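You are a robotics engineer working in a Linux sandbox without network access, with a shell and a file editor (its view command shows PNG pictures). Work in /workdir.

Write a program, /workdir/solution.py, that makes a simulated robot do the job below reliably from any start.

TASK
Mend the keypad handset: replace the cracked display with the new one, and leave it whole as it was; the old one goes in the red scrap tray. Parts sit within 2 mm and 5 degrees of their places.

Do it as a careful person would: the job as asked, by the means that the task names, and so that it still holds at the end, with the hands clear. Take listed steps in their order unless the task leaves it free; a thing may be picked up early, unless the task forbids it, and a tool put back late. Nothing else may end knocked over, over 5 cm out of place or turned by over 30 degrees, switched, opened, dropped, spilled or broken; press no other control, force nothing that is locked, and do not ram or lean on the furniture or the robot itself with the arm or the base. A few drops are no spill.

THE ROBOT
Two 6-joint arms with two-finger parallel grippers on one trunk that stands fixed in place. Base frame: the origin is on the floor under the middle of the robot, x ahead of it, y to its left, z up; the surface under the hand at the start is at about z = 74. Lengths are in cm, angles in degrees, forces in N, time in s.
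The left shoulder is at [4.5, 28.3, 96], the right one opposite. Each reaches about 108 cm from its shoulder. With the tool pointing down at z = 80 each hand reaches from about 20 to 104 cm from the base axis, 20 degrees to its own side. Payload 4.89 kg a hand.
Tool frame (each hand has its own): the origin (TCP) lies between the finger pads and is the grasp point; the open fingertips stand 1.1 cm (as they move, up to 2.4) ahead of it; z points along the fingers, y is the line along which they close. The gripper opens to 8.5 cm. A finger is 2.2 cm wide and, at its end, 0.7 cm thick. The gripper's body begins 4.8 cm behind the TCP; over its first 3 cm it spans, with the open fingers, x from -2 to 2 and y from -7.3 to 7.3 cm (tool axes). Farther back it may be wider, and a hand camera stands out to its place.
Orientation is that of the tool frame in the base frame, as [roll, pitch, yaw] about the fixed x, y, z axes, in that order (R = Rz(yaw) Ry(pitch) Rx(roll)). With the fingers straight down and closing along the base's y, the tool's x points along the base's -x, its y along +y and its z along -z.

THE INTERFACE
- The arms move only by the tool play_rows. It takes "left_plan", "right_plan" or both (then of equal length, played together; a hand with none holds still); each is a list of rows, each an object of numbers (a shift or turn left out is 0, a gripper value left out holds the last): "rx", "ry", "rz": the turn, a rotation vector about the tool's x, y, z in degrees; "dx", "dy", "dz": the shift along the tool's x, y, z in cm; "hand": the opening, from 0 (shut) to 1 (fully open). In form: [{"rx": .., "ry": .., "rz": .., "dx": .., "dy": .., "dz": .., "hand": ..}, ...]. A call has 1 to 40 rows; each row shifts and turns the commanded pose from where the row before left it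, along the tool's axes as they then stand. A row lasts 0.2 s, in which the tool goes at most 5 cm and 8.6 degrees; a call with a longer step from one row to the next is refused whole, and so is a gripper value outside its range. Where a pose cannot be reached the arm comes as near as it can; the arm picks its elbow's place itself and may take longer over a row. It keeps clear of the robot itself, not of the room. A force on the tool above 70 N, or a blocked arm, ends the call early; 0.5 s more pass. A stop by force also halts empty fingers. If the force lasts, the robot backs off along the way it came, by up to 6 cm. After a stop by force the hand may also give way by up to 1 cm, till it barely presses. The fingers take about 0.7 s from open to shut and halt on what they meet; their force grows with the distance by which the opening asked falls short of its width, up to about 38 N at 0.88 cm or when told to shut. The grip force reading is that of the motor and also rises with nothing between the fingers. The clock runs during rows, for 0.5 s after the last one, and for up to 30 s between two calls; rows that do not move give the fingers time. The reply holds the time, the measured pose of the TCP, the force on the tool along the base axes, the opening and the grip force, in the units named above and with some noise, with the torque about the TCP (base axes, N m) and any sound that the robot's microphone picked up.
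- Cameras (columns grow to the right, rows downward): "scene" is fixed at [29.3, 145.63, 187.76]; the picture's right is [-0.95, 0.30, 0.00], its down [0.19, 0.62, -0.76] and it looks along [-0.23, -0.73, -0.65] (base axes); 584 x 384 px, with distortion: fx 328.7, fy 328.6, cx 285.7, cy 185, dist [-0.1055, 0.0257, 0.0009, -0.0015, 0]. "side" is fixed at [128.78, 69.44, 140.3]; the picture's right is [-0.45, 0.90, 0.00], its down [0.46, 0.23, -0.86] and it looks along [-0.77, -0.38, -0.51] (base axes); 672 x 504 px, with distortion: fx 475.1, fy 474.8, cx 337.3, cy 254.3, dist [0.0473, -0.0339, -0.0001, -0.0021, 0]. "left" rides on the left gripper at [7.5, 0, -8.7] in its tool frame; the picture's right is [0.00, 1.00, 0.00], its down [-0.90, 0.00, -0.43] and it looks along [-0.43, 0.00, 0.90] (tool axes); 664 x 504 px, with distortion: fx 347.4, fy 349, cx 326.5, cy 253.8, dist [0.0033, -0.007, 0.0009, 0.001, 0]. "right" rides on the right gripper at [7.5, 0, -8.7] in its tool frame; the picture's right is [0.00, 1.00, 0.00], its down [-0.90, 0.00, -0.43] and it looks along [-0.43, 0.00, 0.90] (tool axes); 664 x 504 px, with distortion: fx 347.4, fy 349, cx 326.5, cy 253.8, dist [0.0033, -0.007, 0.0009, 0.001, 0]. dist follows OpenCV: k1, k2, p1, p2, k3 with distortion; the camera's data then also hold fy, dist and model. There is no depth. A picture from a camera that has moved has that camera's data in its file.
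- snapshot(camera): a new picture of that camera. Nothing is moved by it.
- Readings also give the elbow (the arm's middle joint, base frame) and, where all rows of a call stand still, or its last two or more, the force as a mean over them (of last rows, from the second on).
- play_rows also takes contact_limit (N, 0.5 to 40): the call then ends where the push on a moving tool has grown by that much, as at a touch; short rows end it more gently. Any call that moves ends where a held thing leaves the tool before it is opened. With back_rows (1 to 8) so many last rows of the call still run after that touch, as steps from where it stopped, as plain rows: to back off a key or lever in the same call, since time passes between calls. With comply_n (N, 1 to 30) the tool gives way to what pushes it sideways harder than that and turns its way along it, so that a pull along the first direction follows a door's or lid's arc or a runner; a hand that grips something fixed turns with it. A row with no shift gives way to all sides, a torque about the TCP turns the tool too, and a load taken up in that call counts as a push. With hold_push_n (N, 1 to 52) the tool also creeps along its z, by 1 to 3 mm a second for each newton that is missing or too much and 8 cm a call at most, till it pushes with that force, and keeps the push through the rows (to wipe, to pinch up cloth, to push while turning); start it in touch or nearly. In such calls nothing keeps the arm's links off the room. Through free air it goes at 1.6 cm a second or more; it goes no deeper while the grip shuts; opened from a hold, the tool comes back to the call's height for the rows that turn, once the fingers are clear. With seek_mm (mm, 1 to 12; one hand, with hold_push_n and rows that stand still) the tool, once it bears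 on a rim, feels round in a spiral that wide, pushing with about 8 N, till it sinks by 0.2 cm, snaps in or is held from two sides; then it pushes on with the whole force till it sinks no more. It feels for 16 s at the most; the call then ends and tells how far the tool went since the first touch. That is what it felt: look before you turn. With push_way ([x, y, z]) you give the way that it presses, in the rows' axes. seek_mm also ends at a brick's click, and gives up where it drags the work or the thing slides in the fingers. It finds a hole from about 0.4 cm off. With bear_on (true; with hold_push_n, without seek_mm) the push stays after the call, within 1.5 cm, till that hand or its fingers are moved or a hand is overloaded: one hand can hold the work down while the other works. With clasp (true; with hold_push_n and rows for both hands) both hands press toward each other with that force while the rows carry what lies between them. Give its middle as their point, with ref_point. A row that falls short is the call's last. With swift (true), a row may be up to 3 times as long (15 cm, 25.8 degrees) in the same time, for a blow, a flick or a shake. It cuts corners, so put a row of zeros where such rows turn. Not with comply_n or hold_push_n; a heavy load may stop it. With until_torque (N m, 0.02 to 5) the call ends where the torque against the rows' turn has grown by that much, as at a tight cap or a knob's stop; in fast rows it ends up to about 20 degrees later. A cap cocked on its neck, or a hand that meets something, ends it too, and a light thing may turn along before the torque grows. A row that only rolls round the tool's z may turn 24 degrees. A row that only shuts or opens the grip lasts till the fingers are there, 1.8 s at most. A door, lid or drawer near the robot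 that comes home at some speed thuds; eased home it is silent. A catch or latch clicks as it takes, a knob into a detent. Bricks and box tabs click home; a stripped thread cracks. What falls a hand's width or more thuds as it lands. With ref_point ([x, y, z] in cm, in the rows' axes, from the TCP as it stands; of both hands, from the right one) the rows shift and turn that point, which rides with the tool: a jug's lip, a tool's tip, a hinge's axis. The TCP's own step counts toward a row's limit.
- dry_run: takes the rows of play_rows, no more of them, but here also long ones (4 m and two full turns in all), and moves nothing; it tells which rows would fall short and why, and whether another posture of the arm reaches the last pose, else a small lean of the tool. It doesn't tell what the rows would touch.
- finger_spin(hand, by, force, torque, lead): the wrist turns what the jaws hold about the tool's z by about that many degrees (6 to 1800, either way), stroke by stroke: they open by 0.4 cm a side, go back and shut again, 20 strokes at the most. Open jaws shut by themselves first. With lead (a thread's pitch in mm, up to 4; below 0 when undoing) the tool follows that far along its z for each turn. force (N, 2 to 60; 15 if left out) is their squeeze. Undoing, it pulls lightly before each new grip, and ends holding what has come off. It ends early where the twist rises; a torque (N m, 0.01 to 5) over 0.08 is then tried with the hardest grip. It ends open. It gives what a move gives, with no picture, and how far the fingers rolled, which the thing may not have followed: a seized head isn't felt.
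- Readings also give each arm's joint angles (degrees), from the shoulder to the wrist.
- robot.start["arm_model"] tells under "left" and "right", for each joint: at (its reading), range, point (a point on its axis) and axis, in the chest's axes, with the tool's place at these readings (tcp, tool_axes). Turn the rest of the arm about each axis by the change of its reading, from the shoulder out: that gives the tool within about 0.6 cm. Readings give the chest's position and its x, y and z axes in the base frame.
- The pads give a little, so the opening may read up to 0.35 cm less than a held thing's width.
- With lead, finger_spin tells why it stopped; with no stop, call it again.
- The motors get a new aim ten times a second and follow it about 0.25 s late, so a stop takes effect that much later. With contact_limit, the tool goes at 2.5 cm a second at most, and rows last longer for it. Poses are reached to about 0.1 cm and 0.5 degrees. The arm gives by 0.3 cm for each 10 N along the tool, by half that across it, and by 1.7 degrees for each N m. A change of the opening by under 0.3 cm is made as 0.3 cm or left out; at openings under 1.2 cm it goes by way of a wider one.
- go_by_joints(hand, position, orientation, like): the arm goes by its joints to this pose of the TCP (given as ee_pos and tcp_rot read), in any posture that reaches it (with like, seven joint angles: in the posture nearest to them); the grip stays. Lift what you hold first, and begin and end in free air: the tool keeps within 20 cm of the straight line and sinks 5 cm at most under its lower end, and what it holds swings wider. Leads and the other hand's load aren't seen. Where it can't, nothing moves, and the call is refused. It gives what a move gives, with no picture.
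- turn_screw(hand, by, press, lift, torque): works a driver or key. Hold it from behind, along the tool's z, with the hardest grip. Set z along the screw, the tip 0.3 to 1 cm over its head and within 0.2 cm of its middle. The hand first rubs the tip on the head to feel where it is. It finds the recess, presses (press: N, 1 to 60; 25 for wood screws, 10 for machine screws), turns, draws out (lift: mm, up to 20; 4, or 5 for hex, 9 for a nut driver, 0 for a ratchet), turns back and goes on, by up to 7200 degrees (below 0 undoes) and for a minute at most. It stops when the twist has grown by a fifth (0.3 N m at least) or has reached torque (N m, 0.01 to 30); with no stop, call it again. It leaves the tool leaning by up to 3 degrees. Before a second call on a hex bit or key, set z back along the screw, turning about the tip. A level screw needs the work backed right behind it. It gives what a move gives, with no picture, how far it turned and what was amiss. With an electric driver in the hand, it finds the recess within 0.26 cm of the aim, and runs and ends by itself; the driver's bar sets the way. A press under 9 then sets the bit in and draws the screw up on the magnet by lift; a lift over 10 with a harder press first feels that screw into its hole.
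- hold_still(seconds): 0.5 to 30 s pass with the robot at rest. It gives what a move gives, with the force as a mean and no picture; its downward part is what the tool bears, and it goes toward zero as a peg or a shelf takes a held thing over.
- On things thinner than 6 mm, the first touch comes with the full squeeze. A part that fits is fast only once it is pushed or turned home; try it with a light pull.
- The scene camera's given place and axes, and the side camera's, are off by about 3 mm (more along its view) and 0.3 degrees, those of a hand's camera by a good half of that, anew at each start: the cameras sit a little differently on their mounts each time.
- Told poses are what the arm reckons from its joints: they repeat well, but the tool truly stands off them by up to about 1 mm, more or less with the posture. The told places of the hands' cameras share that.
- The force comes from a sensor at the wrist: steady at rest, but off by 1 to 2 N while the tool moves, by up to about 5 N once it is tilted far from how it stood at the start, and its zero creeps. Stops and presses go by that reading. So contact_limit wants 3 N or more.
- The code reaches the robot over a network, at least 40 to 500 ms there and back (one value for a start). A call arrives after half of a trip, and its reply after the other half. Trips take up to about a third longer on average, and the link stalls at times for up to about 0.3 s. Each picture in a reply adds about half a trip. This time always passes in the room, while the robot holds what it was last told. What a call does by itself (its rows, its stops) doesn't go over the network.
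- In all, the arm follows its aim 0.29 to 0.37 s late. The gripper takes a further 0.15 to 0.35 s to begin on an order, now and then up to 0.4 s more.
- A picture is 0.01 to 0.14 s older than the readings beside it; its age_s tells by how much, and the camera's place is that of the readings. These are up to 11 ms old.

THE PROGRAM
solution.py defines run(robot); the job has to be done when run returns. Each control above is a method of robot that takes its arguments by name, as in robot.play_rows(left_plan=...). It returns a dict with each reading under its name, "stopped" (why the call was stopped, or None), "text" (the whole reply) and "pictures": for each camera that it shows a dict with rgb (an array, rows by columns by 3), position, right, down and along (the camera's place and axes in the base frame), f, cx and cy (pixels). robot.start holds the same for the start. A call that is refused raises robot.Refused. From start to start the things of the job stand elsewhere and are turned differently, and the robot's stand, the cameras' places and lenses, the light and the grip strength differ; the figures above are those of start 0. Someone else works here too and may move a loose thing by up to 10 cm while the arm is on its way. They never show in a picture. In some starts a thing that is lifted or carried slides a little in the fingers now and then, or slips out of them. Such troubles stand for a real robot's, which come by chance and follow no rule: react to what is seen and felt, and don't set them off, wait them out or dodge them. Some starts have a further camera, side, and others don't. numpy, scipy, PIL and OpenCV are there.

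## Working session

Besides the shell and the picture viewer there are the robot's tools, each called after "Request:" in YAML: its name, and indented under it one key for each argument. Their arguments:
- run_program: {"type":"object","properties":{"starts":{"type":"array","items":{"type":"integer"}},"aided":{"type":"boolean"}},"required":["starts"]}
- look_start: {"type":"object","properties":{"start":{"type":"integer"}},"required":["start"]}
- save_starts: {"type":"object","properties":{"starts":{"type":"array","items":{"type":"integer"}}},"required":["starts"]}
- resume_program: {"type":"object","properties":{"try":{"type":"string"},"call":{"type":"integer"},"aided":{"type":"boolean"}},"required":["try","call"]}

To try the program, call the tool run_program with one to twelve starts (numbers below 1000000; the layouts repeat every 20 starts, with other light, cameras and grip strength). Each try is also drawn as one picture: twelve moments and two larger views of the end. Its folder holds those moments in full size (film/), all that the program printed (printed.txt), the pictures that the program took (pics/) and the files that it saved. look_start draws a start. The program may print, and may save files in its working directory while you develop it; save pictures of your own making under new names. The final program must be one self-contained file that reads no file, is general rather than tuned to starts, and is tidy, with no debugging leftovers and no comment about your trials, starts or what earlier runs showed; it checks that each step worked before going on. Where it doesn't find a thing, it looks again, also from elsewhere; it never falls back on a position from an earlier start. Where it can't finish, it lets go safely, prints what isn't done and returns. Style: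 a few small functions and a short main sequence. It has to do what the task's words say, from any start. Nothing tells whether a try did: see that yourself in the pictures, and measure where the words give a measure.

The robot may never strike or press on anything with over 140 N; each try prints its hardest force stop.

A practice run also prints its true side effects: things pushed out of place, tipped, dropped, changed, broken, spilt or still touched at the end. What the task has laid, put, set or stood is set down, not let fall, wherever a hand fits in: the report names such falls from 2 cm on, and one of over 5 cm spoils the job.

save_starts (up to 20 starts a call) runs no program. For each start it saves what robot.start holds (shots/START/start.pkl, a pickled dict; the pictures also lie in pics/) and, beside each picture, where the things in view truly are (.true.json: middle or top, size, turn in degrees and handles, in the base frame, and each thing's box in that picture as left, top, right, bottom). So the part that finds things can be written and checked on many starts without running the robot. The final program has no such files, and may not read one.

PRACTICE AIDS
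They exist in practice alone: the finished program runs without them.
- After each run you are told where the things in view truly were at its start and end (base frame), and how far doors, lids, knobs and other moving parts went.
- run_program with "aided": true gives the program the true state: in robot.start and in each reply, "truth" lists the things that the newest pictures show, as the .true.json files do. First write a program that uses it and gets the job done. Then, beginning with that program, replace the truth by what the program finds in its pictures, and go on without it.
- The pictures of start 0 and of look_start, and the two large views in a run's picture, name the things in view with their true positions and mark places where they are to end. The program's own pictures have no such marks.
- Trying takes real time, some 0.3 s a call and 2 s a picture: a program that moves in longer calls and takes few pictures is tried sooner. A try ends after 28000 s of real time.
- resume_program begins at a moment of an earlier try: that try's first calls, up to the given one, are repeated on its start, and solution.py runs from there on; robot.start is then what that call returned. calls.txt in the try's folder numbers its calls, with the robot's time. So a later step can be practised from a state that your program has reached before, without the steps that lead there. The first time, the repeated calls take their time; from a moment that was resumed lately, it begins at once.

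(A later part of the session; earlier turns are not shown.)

Request:
run_program:
  starts: [10,11,12,13,14,15,16,17,18,19]
  aided: false

```text
start 10: the program ran to its end; ended at 399 s after 308 calls; force stops 0; side effects: none; picture: runs/030_start10/film.png
truly, at the start (base frame, cm): new display middle [49.2, 2.5, 75.8], turned -110.0 degrees; inner frame middle [60.3, 4.1, 78.1], turned -135.0 degrees; key mat middle [58.3, 6.1, 78.7], turned -135.0 degrees; phone body middle [60.3, 4.0, 77.4], turned -135.0 degrees; front cover middle [60.3, 4.0, 78.2], turned -135.0 degrees; cracked display middle [62.4, 1.9, 77.9], turned -135.0 degrees; keypad scrap top [51.8, -11.5, 74.6], turned -135.0 degrees; leaflet middle [81.6, -15.4, 87.3], turned -140.0 degrees; red scrap tray middle [51.8, -11.5, 75.3], turned -135.0 degrees; black charger middle [78.3, 36.3, 75.0], turned -40.0 degrees; display rest middle [49.2, 2.5, 74.9], turned -110.0 degrees; boxed phone middle [89.0, 25.6, 74.8], turned -47.0 degrees
truly, at the end (base frame, cm): new display middle [62.4, 1.8, 77.9], turned -135.0 degrees; inner frame middle [60.3, 4.0, 78.1], turned -135.0 degrees; key mat middle [58.3, 6.1, 78.7], turned -135.0 degrees; phone body middle [60.3, 4.0, 77.4], turned -135.0 degrees; front cover middle [60.3, 4.0, 78.2], turned -135.0 degrees; cracked display middle [52.0, -11.4, 74.8], turned -135.0 degrees; keypad scrap top [51.8, -11.5, 74.6], turned -135.0 degrees; display rest middle [49.2, 2.5, 74.9], turned -110.0 degrees; red scrap tray middle [51.8, -11.5, 75.3], turned -135.0 degrees; leaflet middle [81.6, -15.4, 87.3], turned -140.0 degrees; boxed phone middle [89.0, 25.6, 74.8], turned -47.0 degrees; black charger middle [78.3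, 36.3, 75.0], turned -40.0 degrees
truly, parts that move: brown mailer right inner wall turns from 90 (shut) to 0 (open) degrees: 0 at the start, 0 to 0 on the way, 0 at the end; brown mailer right wall top turns from 90 (shut) to 0 (open) degrees: 0 at the start, 0 to 0 on the way, 0 at the end; brown mailer right outer wall turns from 90 (shut) to 0 (open) degrees: -0 at the start, -0 to -0 on the way, -0 at the end; brown mailer right front ear turns from 90 (shut) to 0 (open) degrees: -0 at the start, -0 to -0 on the way, -0 at the end; brown mailer right back ear turns from 90 (shut) to 0 (open) degrees: 0 at the start, 0 to 0 on the way, 0 at the end
new display: stopped in row 18 (left hand): the held thing left the tool; the commanded pose is now the measured one
key mat: it isn't where it was
The handset is mended.

start 11: the program ran to its end; ended at 337 s after 244 calls; force stops 0; side effects: none; picture: runs/030_start11/film.png
truly, at the start (base frame, cm): new display middle [47.8, 7.7, 75.8], turned -163.0 degrees; inner frame middle [63.8, 7.6, 78.1], turned -135.0 degrees; key mat middle [61.8, 9.6, 78.7], turned -135.0 degrees; phone body middle [63.9, 7.6, 77.4], turned -135.0 degrees; front cover middle [63.9, 7.6, 78.2], turned -135.0 degrees; cracked display middle [66.0, 5.4, 77.9], turned -135.0 degrees; keypad scrap top [55.4, -8.0, 74.6], turned -135.0 degrees; red scrap tray middle [55.4, -8.0, 75.3], turned -135.0 degrees; leaflet middle [88.9, -11.6, 87.3], turned -133.0 degrees; black charger middle [81.9, 39.9, 75.0], turned -40.0 degrees; display rest middle [47.8, 7.7, 74.9], turned -163.0 degrees; brown mailer right inner wall middle [90.5, 46.3, 74.1], turned to 0.0 degrees (shut 90.0, open 0.0); brown mailer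 right wall top middle [93.0, 48.8, 74.1], turned to 0.0 degrees (shut 90.0, open 0.0); boxed phone middle [92.5, 29.1, 74.8], turned -47.0 degrees; brown mailer right front ear middle [90.4, 58.2, 74.1], turned to -0.0 degrees (shut 90.0, open 0.0); brown mailer right outer wall middle [95.6, 51.4, 74.1], turned to -0.0 degrees (shut 90.0, open 0.0)
truly, at the end (base frame, cm): new display middle [66.0, 5.4, 77.9], turned -135.0 degrees; inner frame middle [63.8, 7.6, 78.1], turned -135.0 degrees; key mat middle [61.8, 9.6, 78.7], turned -135.0 degrees; phone body middle [63.9, 7.6, 77.4], turned -135.0 degrees; front cover middle [63.9, 7.6, 78.2], turned -135.0 degrees; cracked display middle [55.5, -7.8, 74.8], turned -135.0 degrees; keypad scrap top [55.4, -8.0, 74.6], turned -135.0 degrees; display rest middle [47.8, 7.7, 74.9], turned -163.0 degrees; red scrap tray middle [55.4, -8.0, 75.3], turned -135.0 degrees; leaflet middle [88.9, -11.6, 87.3], turned -133.0 degrees; boxed phone middle [92.5, 29.1, 74.8], turned -47.0 degrees; black charger middle [81.9, 39.9, 75.0], turned -40.0 degrees
truly, parts that move: brown mailer right inner wall turns from 90 (shut) to 0 (open) degrees: 0 at the start, 0 to 0 on the way, 0 at the end; brown mailer right wall top turns from 90 (shut) to 0 (open) degrees: 0 at the start, 0 to 0 on the way, 0 at the end; brown mailer right front ear turns from 90 (shut) to 0 (open) degrees: -0 at the start, -0 to -0 on the way, -0 at the end; brown mailer right outer wall turns from 90 (shut) to 0 (open) degrees: -0 at the start, -0 to -0 on the way, -0 at the end; brown mailer right back ear turns from 90 (shut) to 0 (open) degrees: 0 at the start, 0 to 0 on the way, 0 at the end
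The handset is mended.

start 12: the program ran to its end; ended at 382 s after 275 calls; force stops 0; side effects: none; picture: runs/030_start12/film.png
truly, at the start (base frame, cm): new display middle [37.9, 0.3, 75.8], turned -106.0 degrees; inner frame middle [60.3, 4.1, 78.1], turned -135.0 degrees; key mat middle [58.3, 6.1, 78.7], turned -135.0 degrees; phone body middle [60.3, 4.0, 77.4], turned -135.0 degrees; front cover middle [60.3, 4.0, 78.2], turned -135.0 degrees; cracked display middle [62.4, 1.9, 77.9], turned -135.0 degrees; keypad scrap top [50.1, -10.4, 74.6], turned 116.0 degrees; red scrap tray middle [50.1, -10.4, 75.3], turned 116.0 degrees; leaflet middle [83.7, -14.0, 87.3], turned -134.0 degrees; display rest middle [37.9, 0.3, 74.9], turned -106.0 degrees; black charger middle [78.3, 36.3, 75.0], turned -40.0 degrees
truly, at the end (base frame, cm): new display middle [62.4, 1.9, 77.9], turned -135.0 degrees; inner frame middle [60.3, 4.0, 78.1], turned -135.0 degrees; key mat middle [58.3, 6.0, 78.7], turned -135.0 degrees; phone body middle [60.3, 4.0, 77.4], turned -135.0 degrees; front cover middle [60.3, 4.0, 78.2], turned -135.0 degrees; cracked display middle [50.4, -10.3, 74.8], turned -154.0 degrees; keypad scrap top [50.1, -10.4, 74.6], turned 116.0 degrees; red scrap tray middle [50.1, -10.4, 75.3], turned 116.0 degrees; display rest middle [37.9, 0.3, 74.9], turned -106.0 degrees; leaflet middle [83.7, -14.0, 87.3], turned -134.0 degrees; boxed phone middle [89.0, 25.6, 74.8], turned -47.0 degrees; black charger middle [78.3, 36.3, 75.0], turned -40.0 degrees
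truly, parts that move: brown mailer right inner wall turns from 90 (shut) to 0 (open) degrees: 0 at the start, 0 to 0 on the way, 0 at the end; brown mailer right wall top turns from 90 (shut) to 0 (open) degrees: 0 at the start, 0 to 0 on the way, 0 at the end; brown mailer right outer wall turns from 90 (shut) to 0 (open) degrees: -0 at the start, -0 to -0 on the way, -0 at the end; brown mailer right front ear turns from 90 (shut) to 0 (open) degrees: -0 at the start, -0 to -0 on the way, -0 at the end; brown mailer right back ear turns from 90 (shut) to 0 (open) degrees: 0 at the start, 0 to 0 on the way, 0 at the end
new display: stopped in row 5 (left hand): the held thing left the tool; the commanded pose is now the measured one
new display: stopped in row 15 (left hand): the held thing left the tool; the commanded pose is now the measured one
The handset is mended.

start 13: the program ran to its end; ended at 295 s after 239 calls; force stops 0; side effects: none; picture: runs/030_start13/film.png
truly, at the start (base frame, cm): new display middle [43.6, -0.2, 75.8], turned -131.0 degrees; inner frame middle [60.3, 4.1, 78.1], turned -135.0 degrees; key mat middle [58.3, 6.1, 78.7], turned -135.0 degrees; phone body middle [60.3, 4.0, 77.4], turned -135.0 degrees; front cover middle [60.3, 4.0, 78.2], turned -135.0 degrees; cracked display middle [62.4, 1.9, 77.9], turned -135.0 degrees; keypad scrap top [51.7, -7.6, 74.6], turned -128.0 degrees; black charger middle [78.3, 36.3, 75.0], turned -40.0 degrees; red scrap tray middle [51.7, -7.6, 75.3], turned -128.0 degrees; display rest middle [43.6, -0.2, 74.9], turned -131.0 degrees; boxed phone middle [89.0, 25.6, 74.8], turned -47.0 degrees; brown mailer right inner wall middle [87.0, 42.8, 74.1],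 turned to 0.0 degrees (shut 90.0, open 0.0); brown mailer right wall top middle [89.5, 45.3, 74.1], turned to 0.0 degrees (shut 90.0, open 0.0); brown mailer right outer wall middle [92.0, 47.8, 74.1], turned to -0.0 degrees (shut 90.0, open 0.0); brown mailer right front ear middle [86.9, 54.7, 74.1], turned to -0.0 degrees (shut 90.0, open 0.0); leaflet middle [90.7, -11.9, 87.3], turned -136.0 degrees
truly, at the end (base frame, cm): new display middle [62.4, 1.9, 77.9], turned -135.0 degrees; inner frame middle [60.3, 4.1, 78.1], turned -135.0 degrees; key mat middle [58.3, 6.1, 78.7], turned -135.0 degrees; phone body middle [60.3, 4.0, 77.4], turned -135.0 degrees; front cover middle [60.3, 4.0, 78.2], turned -135.0 degrees; cracked display middle [52.0, -7.5, 74.8], turned -128.0 degrees; keypad scrap top [51.7, -7.6, 74.6], turned -128.0 degrees; red scrap tray middle [51.7, -7.6, 75.3], turned -128.0 degrees; display rest middle [43.6, -0.2, 74.9], turned -131.0 degrees; leaflet middle [90.7, -11.9, 87.3], turned -136.0 degrees; boxed phone middle [89.0, 25.6, 74.8], turned -47.0 degrees; black charger middle [78.3, 36.3, 75.0], turned -40.0 degrees
truly, parts that move: brown mailer right inner wall turns from 90 (shut) to 0 (open) degrees: 0 at the start, 0 to 0 on the way, 0 at the end; brown mailer right wall top turns from 90 (shut) to 0 (open) degrees: 0 at the start, 0 to 0 on the way, 0 at the end; brown mailer right outer wall turns from 90 (shut) to 0 (open) degrees: -0 at the start, -0 to -0 on the way, -0 at the end; brown mailer right front ear turns from 90 (shut) to 0 (open) degrees: -0 at the start, -0 to -0 on the way, -0 at the end; brown mailer right back ear turns from 90 (shut) to 0 (open) degrees: 0 at the start, 0 to 0 on the way, 0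 at the end
The handset is mended.

start 14: the program ran to its end; ended at 396 s after 242 calls; force stops 0; side effects: none; picture: runs/030_start14/film.png
truly, at the start (base frame, cm): new display middle [58.5, 12.1, 75.8], turned -169.0 degrees; inner frame middle [70.9, 7.6, 78.1], turned -135.0 degrees; key mat middle [68.9, 9.6, 78.7], turned -135.0 degrees; phone body middle [70.9, 7.6, 77.4], turned -135.0 degrees; front cover middle [70.9, 7.6, 78.2], turned -135.0 degrees; cracked display middle [73.0, 5.4, 77.9], turned -135.0 degrees; keypad scrap top [62.1, -4.1, 74.6], turned -148.0 degrees; display rest middle [58.5, 12.1, 74.9], turned -169.0 degrees; red scrap tray middle [62.1, -4.1, 75.3], turned -148.0 degrees; black charger middle [88.9, 39.9, 75.0], turned -40.0 degrees
truly, at the end (base frame, cm): new display middle [73.0, 5.4, 77.9], turned -135.0 degrees; inner frame middle [70.9, 7.6, 78.1], turned -135.0 degrees; key mat middle [68.9, 9.6, 78.7], turned -135.0 degrees; phone body middle [70.9, 7.6, 77.4], turned -135.0 degrees; front cover middle [70.9, 7.6, 78.2], turned -135.0 degrees; cracked display middle [62.2, -3.9, 74.8], turned -148.0 degrees; keypad scrap top [62.1, -4.1, 74.6], turned -148.0 degrees; display rest middle [58.5, 12.1, 74.9], turned -169.0 degrees; red scrap tray middle [62.1, -4.1, 75.3], turned -148.0 degrees; leaflet middle [94.3, -10.7, 87.3], turned -136.0 degrees; boxed phone middle [99.6, 29.1, 74.8], turned -47.0 degrees; black charger middle [88.9, 39.9, 75.0], turned -40.0 degrees
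truly, parts that move: brown mailer right inner wall turns from 90 (shut) to 0 (open) degrees: 0 at the start, 0 to 0 on the way, 0 at the end; brown mailer right wall top turns from 90 (shut) to 0 (open) degrees: 0 at the start, 0 to 0 on the way, 0 at the end; brown mailer right outer wall turns from 90 (shut) to 0 (open) degrees: -0 at the start, -0 to -0 on the way, -0 at the end; brown mailer right front ear turns from 90 (shut) to 0 (open) degrees: -0 at the start, -0 to -0 on the way, -0 at the end; brown mailer right back ear turns from 90 (shut) to 0 (open) degrees: 0 at the start, 0 to 0 on the way, 0 at the end
The handset is mended.

start 15: the program ran to its end; ended at 398 s after 281 calls; force stops 0; side effects: none; picture: runs/030_start15/film.png
truly, at the start (base frame, cm): new display middle [44.4, 2.4, 75.8], turned -152.0 degrees; inner frame middle [63.8, 7.6, 78.1], turned -135.0 degrees; key mat middle [61.8, 9.6, 78.7], turned -135.0 degrees; phone body middle [63.9, 7.6, 77.4], turned -135.0 degrees; front cover middle [63.9, 7.6, 78.2], turned -135.0 degrees; cracked display middle [66.0, 5.4, 77.9], turned -135.0 degrees; keypad scrap top [54.8, -6.3, 74.6], turned -126.0 degrees; red scrap tray middle [54.8, -6.3, 75.3], turned -126.0 degrees; display rest middle [44.4, 2.4, 74.9], turned -152.0 degrees; black charger middle [81.9, 39.9, 75.0], turned -40.0 degrees
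truly, at the end (base frame, cm): new display middle [66.0, 5.4, 77.9], turned -135.0 degrees; inner frame middle [63.8, 7.6, 78.1], turned -135.0 degrees; key mat middle [61.8, 9.5, 78.7], turned -135.0 degrees; phone body middle [63.9, 7.6, 77.4], turned -135.0 degrees; front cover middle [63.9, 7.6, 78.2], turned -135.0 degrees; cracked display middle [55.0, -6.1, 74.8], turned -126.0 degrees; keypad scrap top [54.8, -6.3, 74.6], turned -126.0 degrees; red scrap tray middle [54.8, -6.3, 75.3], turned -126.0 degrees; display rest middle [44.4, 2.4, 74.9], turned -152.0 degrees; leaflet middle [88.0, -7.8, 87.3], turned -135.0 degrees; boxed phone middle [92.5, 29.1, 74.8], turned -47.0 degrees; black charger middle [81.9, 39.9, 75.0], turned -40.0 degrees
truly, parts that move: brown mailer right inner wall turns from 90 (shut) to 0 (open) degrees: 0 at the start, 0 to 0 on the way, 0 at the end; brown mailer right wall top turns from 90 (shut) to 0 (open) degrees: 0 at the start, 0 to 0 on the way, 0 at the end; brown mailer right outer wall turns from 90 (shut) to 0 (open) degrees: -0 at the start, -0 to -0 on the way, -0 at the end; brown mailer right front ear turns from 90 (shut) to 0 (open) degrees: -0 at the start, -0 to -0 on the way, -0 at the end; brown mailer right back ear turns from 90 (shut) to 0 (open) degrees: 0 at the start, 0 to 0 on the way, 0 at the end
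key mat: stopped in row 21 (left hand): the held thing left the tool; the commanded pose is now the measured one
The handset is mended.

start 16: the program ran to its end; ended at 310 s after 237 calls; force stops 0; side effects: none; picture: runs/030_start16/film.png
truly, at the start (base frame, cm): new display middle [41.3, 0.9, 75.8], turned -131.0 degrees; inner frame middle [60.3, 4.1, 78.1], turned -135.0 degrees; key mat middle [58.3, 6.1, 78.7], turned -135.0 degrees; phone body middle [60.3, 4.0, 77.4], turned -135.0 degrees; front cover middle [60.3, 4.0, 78.2], turned -135.0 degrees; cracked display middle [62.4, 1.9, 77.9], turned -135.0 degrees; keypad scrap top [56.3, -8.1, 74.6], turned 66.0 degrees; red scrap tray middle [56.3, -8.1, 75.3], turned 66.0 degrees; black charger middle [78.3, 36.3, 75.0], turned -40.0 degrees; leaflet middle [81.4, -16.4, 87.3], turned -138.0 degrees; display rest middle [41.3, 0.9, 74.9], turned -131.0 degrees; boxed phone middle [89.0, 25.6, 74.8], turned -47.0 degrees; brown mailer right inner wall middle [87.0, 42.8, 74.1], turned to 0.0 degrees (shut 90.0, open 0.0)
truly, at the end (base frame, cm): new display middle [62.4, 1.9, 77.9], turned -135.0 degrees; inner frame middle [60.3, 4.0, 78.1], turned -135.0 degrees; key mat middle [58.3, 6.0, 78.7], turned -135.0 degrees; phone body middle [60.3, 4.0, 77.4], turned -135.0 degrees; front cover middle [60.3, 4.0, 78.2], turned -135.0 degrees; cracked display middle [56.4, -7.9, 74.8], turned -114.0 degrees; keypad scrap top [56.3, -8.1, 74.6], turned 66.0 degrees; red scrap tray middle [56.3, -8.1, 75.3], turned 66.0 degrees; display rest middle [41.3, 0.9, 74.9], turned -131.0 degrees; leaflet middle [81.4, -16.4, 87.3], turned -138.0 degrees; boxed phone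 middle [89.0, 25.6, 74.8], turned -47.0 degrees; black charger middle [78.3, 36.3, 75.0], turned -40.0 degrees
truly, parts that move: brown mailer right inner wall turns from 90 (shut) to 0 (open) degrees: 0 at the start, 0 to 0 on the way, 0 at the end; brown mailer right wall top turns from 90 (shut) to 0 (open) degrees: 0 at the start, 0 to 0 on the way, 0 at the end; brown mailer right outer wall turns from 90 (shut) to 0 (open) degrees: -0 at the start, -0 to -0 on the way, -0 at the end; brown mailer right front ear turns from 90 (shut) to 0 (open) degrees: -0 at the start, -0 to -0 on the way, -0 at the end; brown mailer right back ear turns from 90 (shut) to 0 (open) degrees: 0 at the start, 0 to 0 on the way, 0 at the end
The handset is mended.

start 17: the program ran to its end; ended at 414 s after 304 calls; force stops 0; side effects: none; picture: runs/030_start17/film.png
truly, at the start (base frame, cm): new display middle [47.8, 1.6, 75.8], turned -142.0 degrees; inner frame middle [67.4, 4.1, 78.1], turned -135.0 degrees; key mat middle [65.3, 6.1, 78.7], turned -135.0 degrees; phone body middle [67.4, 4.0, 77.4], turned -135.0 degrees; front cover middle [67.4, 4.0, 78.2], turned -135.0 degrees; cracked display middle [69.5, 1.9, 77.9], turned -135.0 degrees; keypad scrap top [59.8, -9.6, 74.6], turned 171.0 degrees; red scrap tray middle [59.8, -9.6, 75.3], turned 171.0 degrees; display rest middle [47.8, 1.6, 74.9], turned -142.0 degrees; leaflet middle [92.8, -13.7, 87.3], turned -130.0 degrees; black charger middle [85.4, 36.3, 75.0], turned -40.0 degrees
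truly, at the end (base frame, cm): new display middle [69.5, 1.9, 77.9], turned -135.0 degrees; inner frame middle [67.4, 4.0, 78.1], turned -135.0 degrees; key mat middle [65.4, 6.1, 78.7], turned -135.0 degrees; phone body middle [67.4, 4.0, 77.4], turned -135.0 degrees; front cover middle [67.4, 4.0, 78.2], turned -135.0 degrees; cracked display middle [59.4, -9.4, 74.8], turned 159.0 degrees; keypad scrap top [59.8, -9.6, 74.6], turned 171.0 degrees; red scrap tray middle [59.8, -9.6, 75.3], turned 171.0 degrees; display rest middle [47.8, 1.6, 74.9], turned -142.0 degrees; leaflet middle [92.8, -13.7, 87.3], turned -130.0 degrees; boxed phone middle [96.0, 25.6, 74.8], turned -47.0 degrees; black charger middle [85.4, 36.3, 75.0], turned -40.0 degrees
truly, parts that move: brown mailer right inner wall turns from 90 (shut) to 0 (open) degrees: 0 at the start, 0 to 0 on the way, 0 at the end; brown mailer right wall top turns from 90 (shut) to 0 (open) degrees: 0 at the start, 0 to 0 on the way, 0 at the end; brown mailer right outer wall turns from 90 (shut) to 0 (open) degrees: -0 at the start, -0 to -0 on the way, -0 at the end; brown mailer right front ear turns from 90 (shut) to 0 (open) degrees: -0 at the start, -0 to -0 on the way, -0 at the end; brown mailer right back ear turns from 90 (shut) to 0 (open) degrees: 0 at the start, 0 to 0 on the way, 0 at the end
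cracked display: stopped in row 25 (left hand): the held thing left the tool; the commanded pose is now the measured one
key mat: stopped in row 15 (left hand): the held thing left the tool; the commanded pose is now the measured one
key mat: it isn't where it was
The handset is mended.

start 18: the program ran to its end; ended at 341 s after 250 calls; force stops 0; side effects: none; picture: runs/030_start18/film.png
truly, at the start (base frame, cm): new display middle [59.5, 2.7, 75.8], turned -136.0 degrees; inner frame middle [74.4, 4.1, 78.1], turned -135.0 degrees; key mat middle [72.4, 6.1, 78.7], turned -135.0 degrees; phone body middle [74.5, 4.0, 77.4], turned -135.0 degrees; front cover middle [74.5, 4.0, 78.2], turned -135.0 degrees; cracked display middle [76.6, 1.9, 77.9], turned -135.0 degrees; keypad scrap top [64.1, -9.6, 74.6], turned -101.0 degrees; red scrap tray middle [64.1, -9.6, 75.3], turned -101.0 degrees; black charger middle [92.5, 36.3, 75.0], turned -40.0 degrees; display rest middle [59.5, 2.7, 74.9], turned -136.0 degrees; leaflet middle [104.0, -11.4, 87.3], turned -140.0 degrees; brown mailer right inner wall middle [101.2, 42.8, 74.1], turned to 0.0 degrees (shut 90.0, open 0.0)
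truly, at the end (base frame, cm): new display middle [76.6, 1.9, 77.9], turned -135.0 degrees; inner frame middle [74.5, 4.1, 78.1], turned -135.0 degrees; key mat middle [72.5, 6.1, 78.7], turned -135.0 degrees; phone body middle [74.5, 4.0, 77.4], turned -135.0 degrees; front cover middle [74.5, 4.0, 78.2], turned -135.0 degrees; cracked display middle [64.1, -9.4, 74.8], turned 169.0 degrees; keypad scrap top [64.1, -9.6, 74.6], turned -101.0 degrees; display rest middle [59.5, 2.7, 74.9], turned -136.0 degrees; red scrap tray middle [64.1, -9.6, 75.3], turned -101.0 degrees; leaflet middle [104.0, -11.4, 87.3], turned -140.0 degrees; boxed phone middle [103.1, 25.6, 74.8], turned -47.0 degrees; black charger middle [92.5, 36.3, 75.0], turned -40.0 degrees
truly, parts that move: brown mailer right inner wall turns from 90 (shut) to 0 (open) degrees: 0 at the start, 0 to 0 on the way, 0 at the end; brown mailer right wall top turns from 90 (shut) to 0 (open) degrees: 0 at the start, 0 to 0 on the way, 0 at the end; brown mailer right outer wall turns from 90 (shut) to 0 (open) degrees: -0 at the start, -0 to -0 on the way, -0 at the end; brown mailer right front ear turns from 90 (shut) to 0 (open) degrees: -0 at the start, -0 to -0 on the way, -0 at the end; brown mailer right back ear turns from 90 (shut) to 0 (open) degrees: 0 at the start, 0 to 0 on the way, 0 at the end
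inner frame: stopped in row 6 (left hand): the held thing left the tool; the commanded pose is now the measured one
The handset is mended.

start 19: the program ran to its end; ended at 353 s after 275 calls; force stops 0; side effects: none; picture: runs/030_start19/film.png
truly, at the start (base frame, cm): new display middle [51.1, 14.7, 75.8], turned -130.0 degrees; inner frame middle [63.8, 7.6, 78.1], turned -135.0 degrees; key mat middle [61.8, 9.6, 78.7], turned -135.0 degrees; phone body middle [63.9, 7.6, 77.4], turned -135.0 degrees; front cover middle [63.9, 7.6, 78.2], turned -135.0 degrees; cracked display middle [66.0, 5.4, 77.9], turned -135.0 degrees; keypad scrap top [54.9, -4.1, 74.6], turned -29.0 degrees; display rest middle [51.1, 14.7, 74.9], turned -130.0 degrees; red scrap tray middle [54.9, -4.1, 75.3], turned -29.0 degrees; leaflet middle [88.4, -12.2, 87.3], turned -129.0 degrees; black charger middle [81.9, 39.9, 75.0], turned -40.0 degrees
truly, at the end (base frame, cm): new display middle [65.9, 5.4, 77.9], turned -135.0 degrees; inner frame middle [63.8, 7.6, 78.1], turned -135.0 degrees; key mat middle [61.8, 9.6, 78.7], turned -136.0 degrees; phone body middle [63.9, 7.6, 77.4], turned -135.0 degrees; front cover middle [63.9, 7.6, 78.2], turned -135.0 degrees; cracked display middle [55.1, -4.0, 74.8], turned -119.0 degrees; keypad scrap top [54.9, -4.1, 74.6], turned -29.0 degrees; display rest middle [51.1, 14.7, 74.9], turned -130.0 degrees; red scrap tray middle [54.9, -4.1, 75.3], turned -29.0 degrees; leaflet middle [88.4, -12.2, 87.3], turned -129.0 degrees; boxed phone middle [92.5, 29.1, 74.8], turned -47.0 degrees; black charger middle [81.9, 39.9, 75.0], turned -40.0 degrees
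truly, parts that move: brown mailer right inner wall turns from 90 (shut) to 0 (open) degrees: 0 at the start, 0 to 0 on the way, 0 at the end; brown mailer right wall top turns from 90 (shut) to 0 (open) degrees: 0 at the start, 0 to 0 on the way, 0 at the end; brown mailer right outer wall turns from 90 (shut) to 0 (open) degrees: -0 at the start, -0 to -0 on the way, -0 at the end; brown mailer right front ear turns from 90 (shut) to 0 (open) degrees: -0 at the start, -0 to -0 on the way, -0 at the end; brown mailer right back ear turns from 90 (shut) to 0 (open) degrees: 0 at the start, 0 to 0 on the way, 0 at the end
key mat: stopped in row 11 (left hand): the held thing left the tool; the commanded pose is now the measured one
front cover: it isn't where it was
The handset is mended.
```

```bash
cd /workdir && ls runs/030_start10/pics | tail -4; ls runs/030_start10/pics | wc -l; python - <<'EOF'
import glob,cv2,numpy as np
ims=[]
for s in range(10,20):
    f=sorted(glob.glob(f'/workdir/runs/030_start{s}/pics/*left*.png')+glob.glob(f'/workdir/runs/030_start{s}/pics/*left*.jpg'))[-1]
    im=cv2.imread(f); im=cv2.resize(im,(448,340),interpolation=cv2.INTER_AREA); cv2.putText(im,f'start {s} {f.split("/")[-1]}',(4,14),0,0.5,(0,255,255),1); ims.append(im)
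ims+= [np.zeros_like(ims[0])]*2
cv2.imwrite('/workdir/out/a.png',np.vstack([np.hstack(ims[i:i+4]) for i in (0,4,8)]))
EOF
```

```text
335_left.json
335_left.png
345_left.json
345_left.png
222
```

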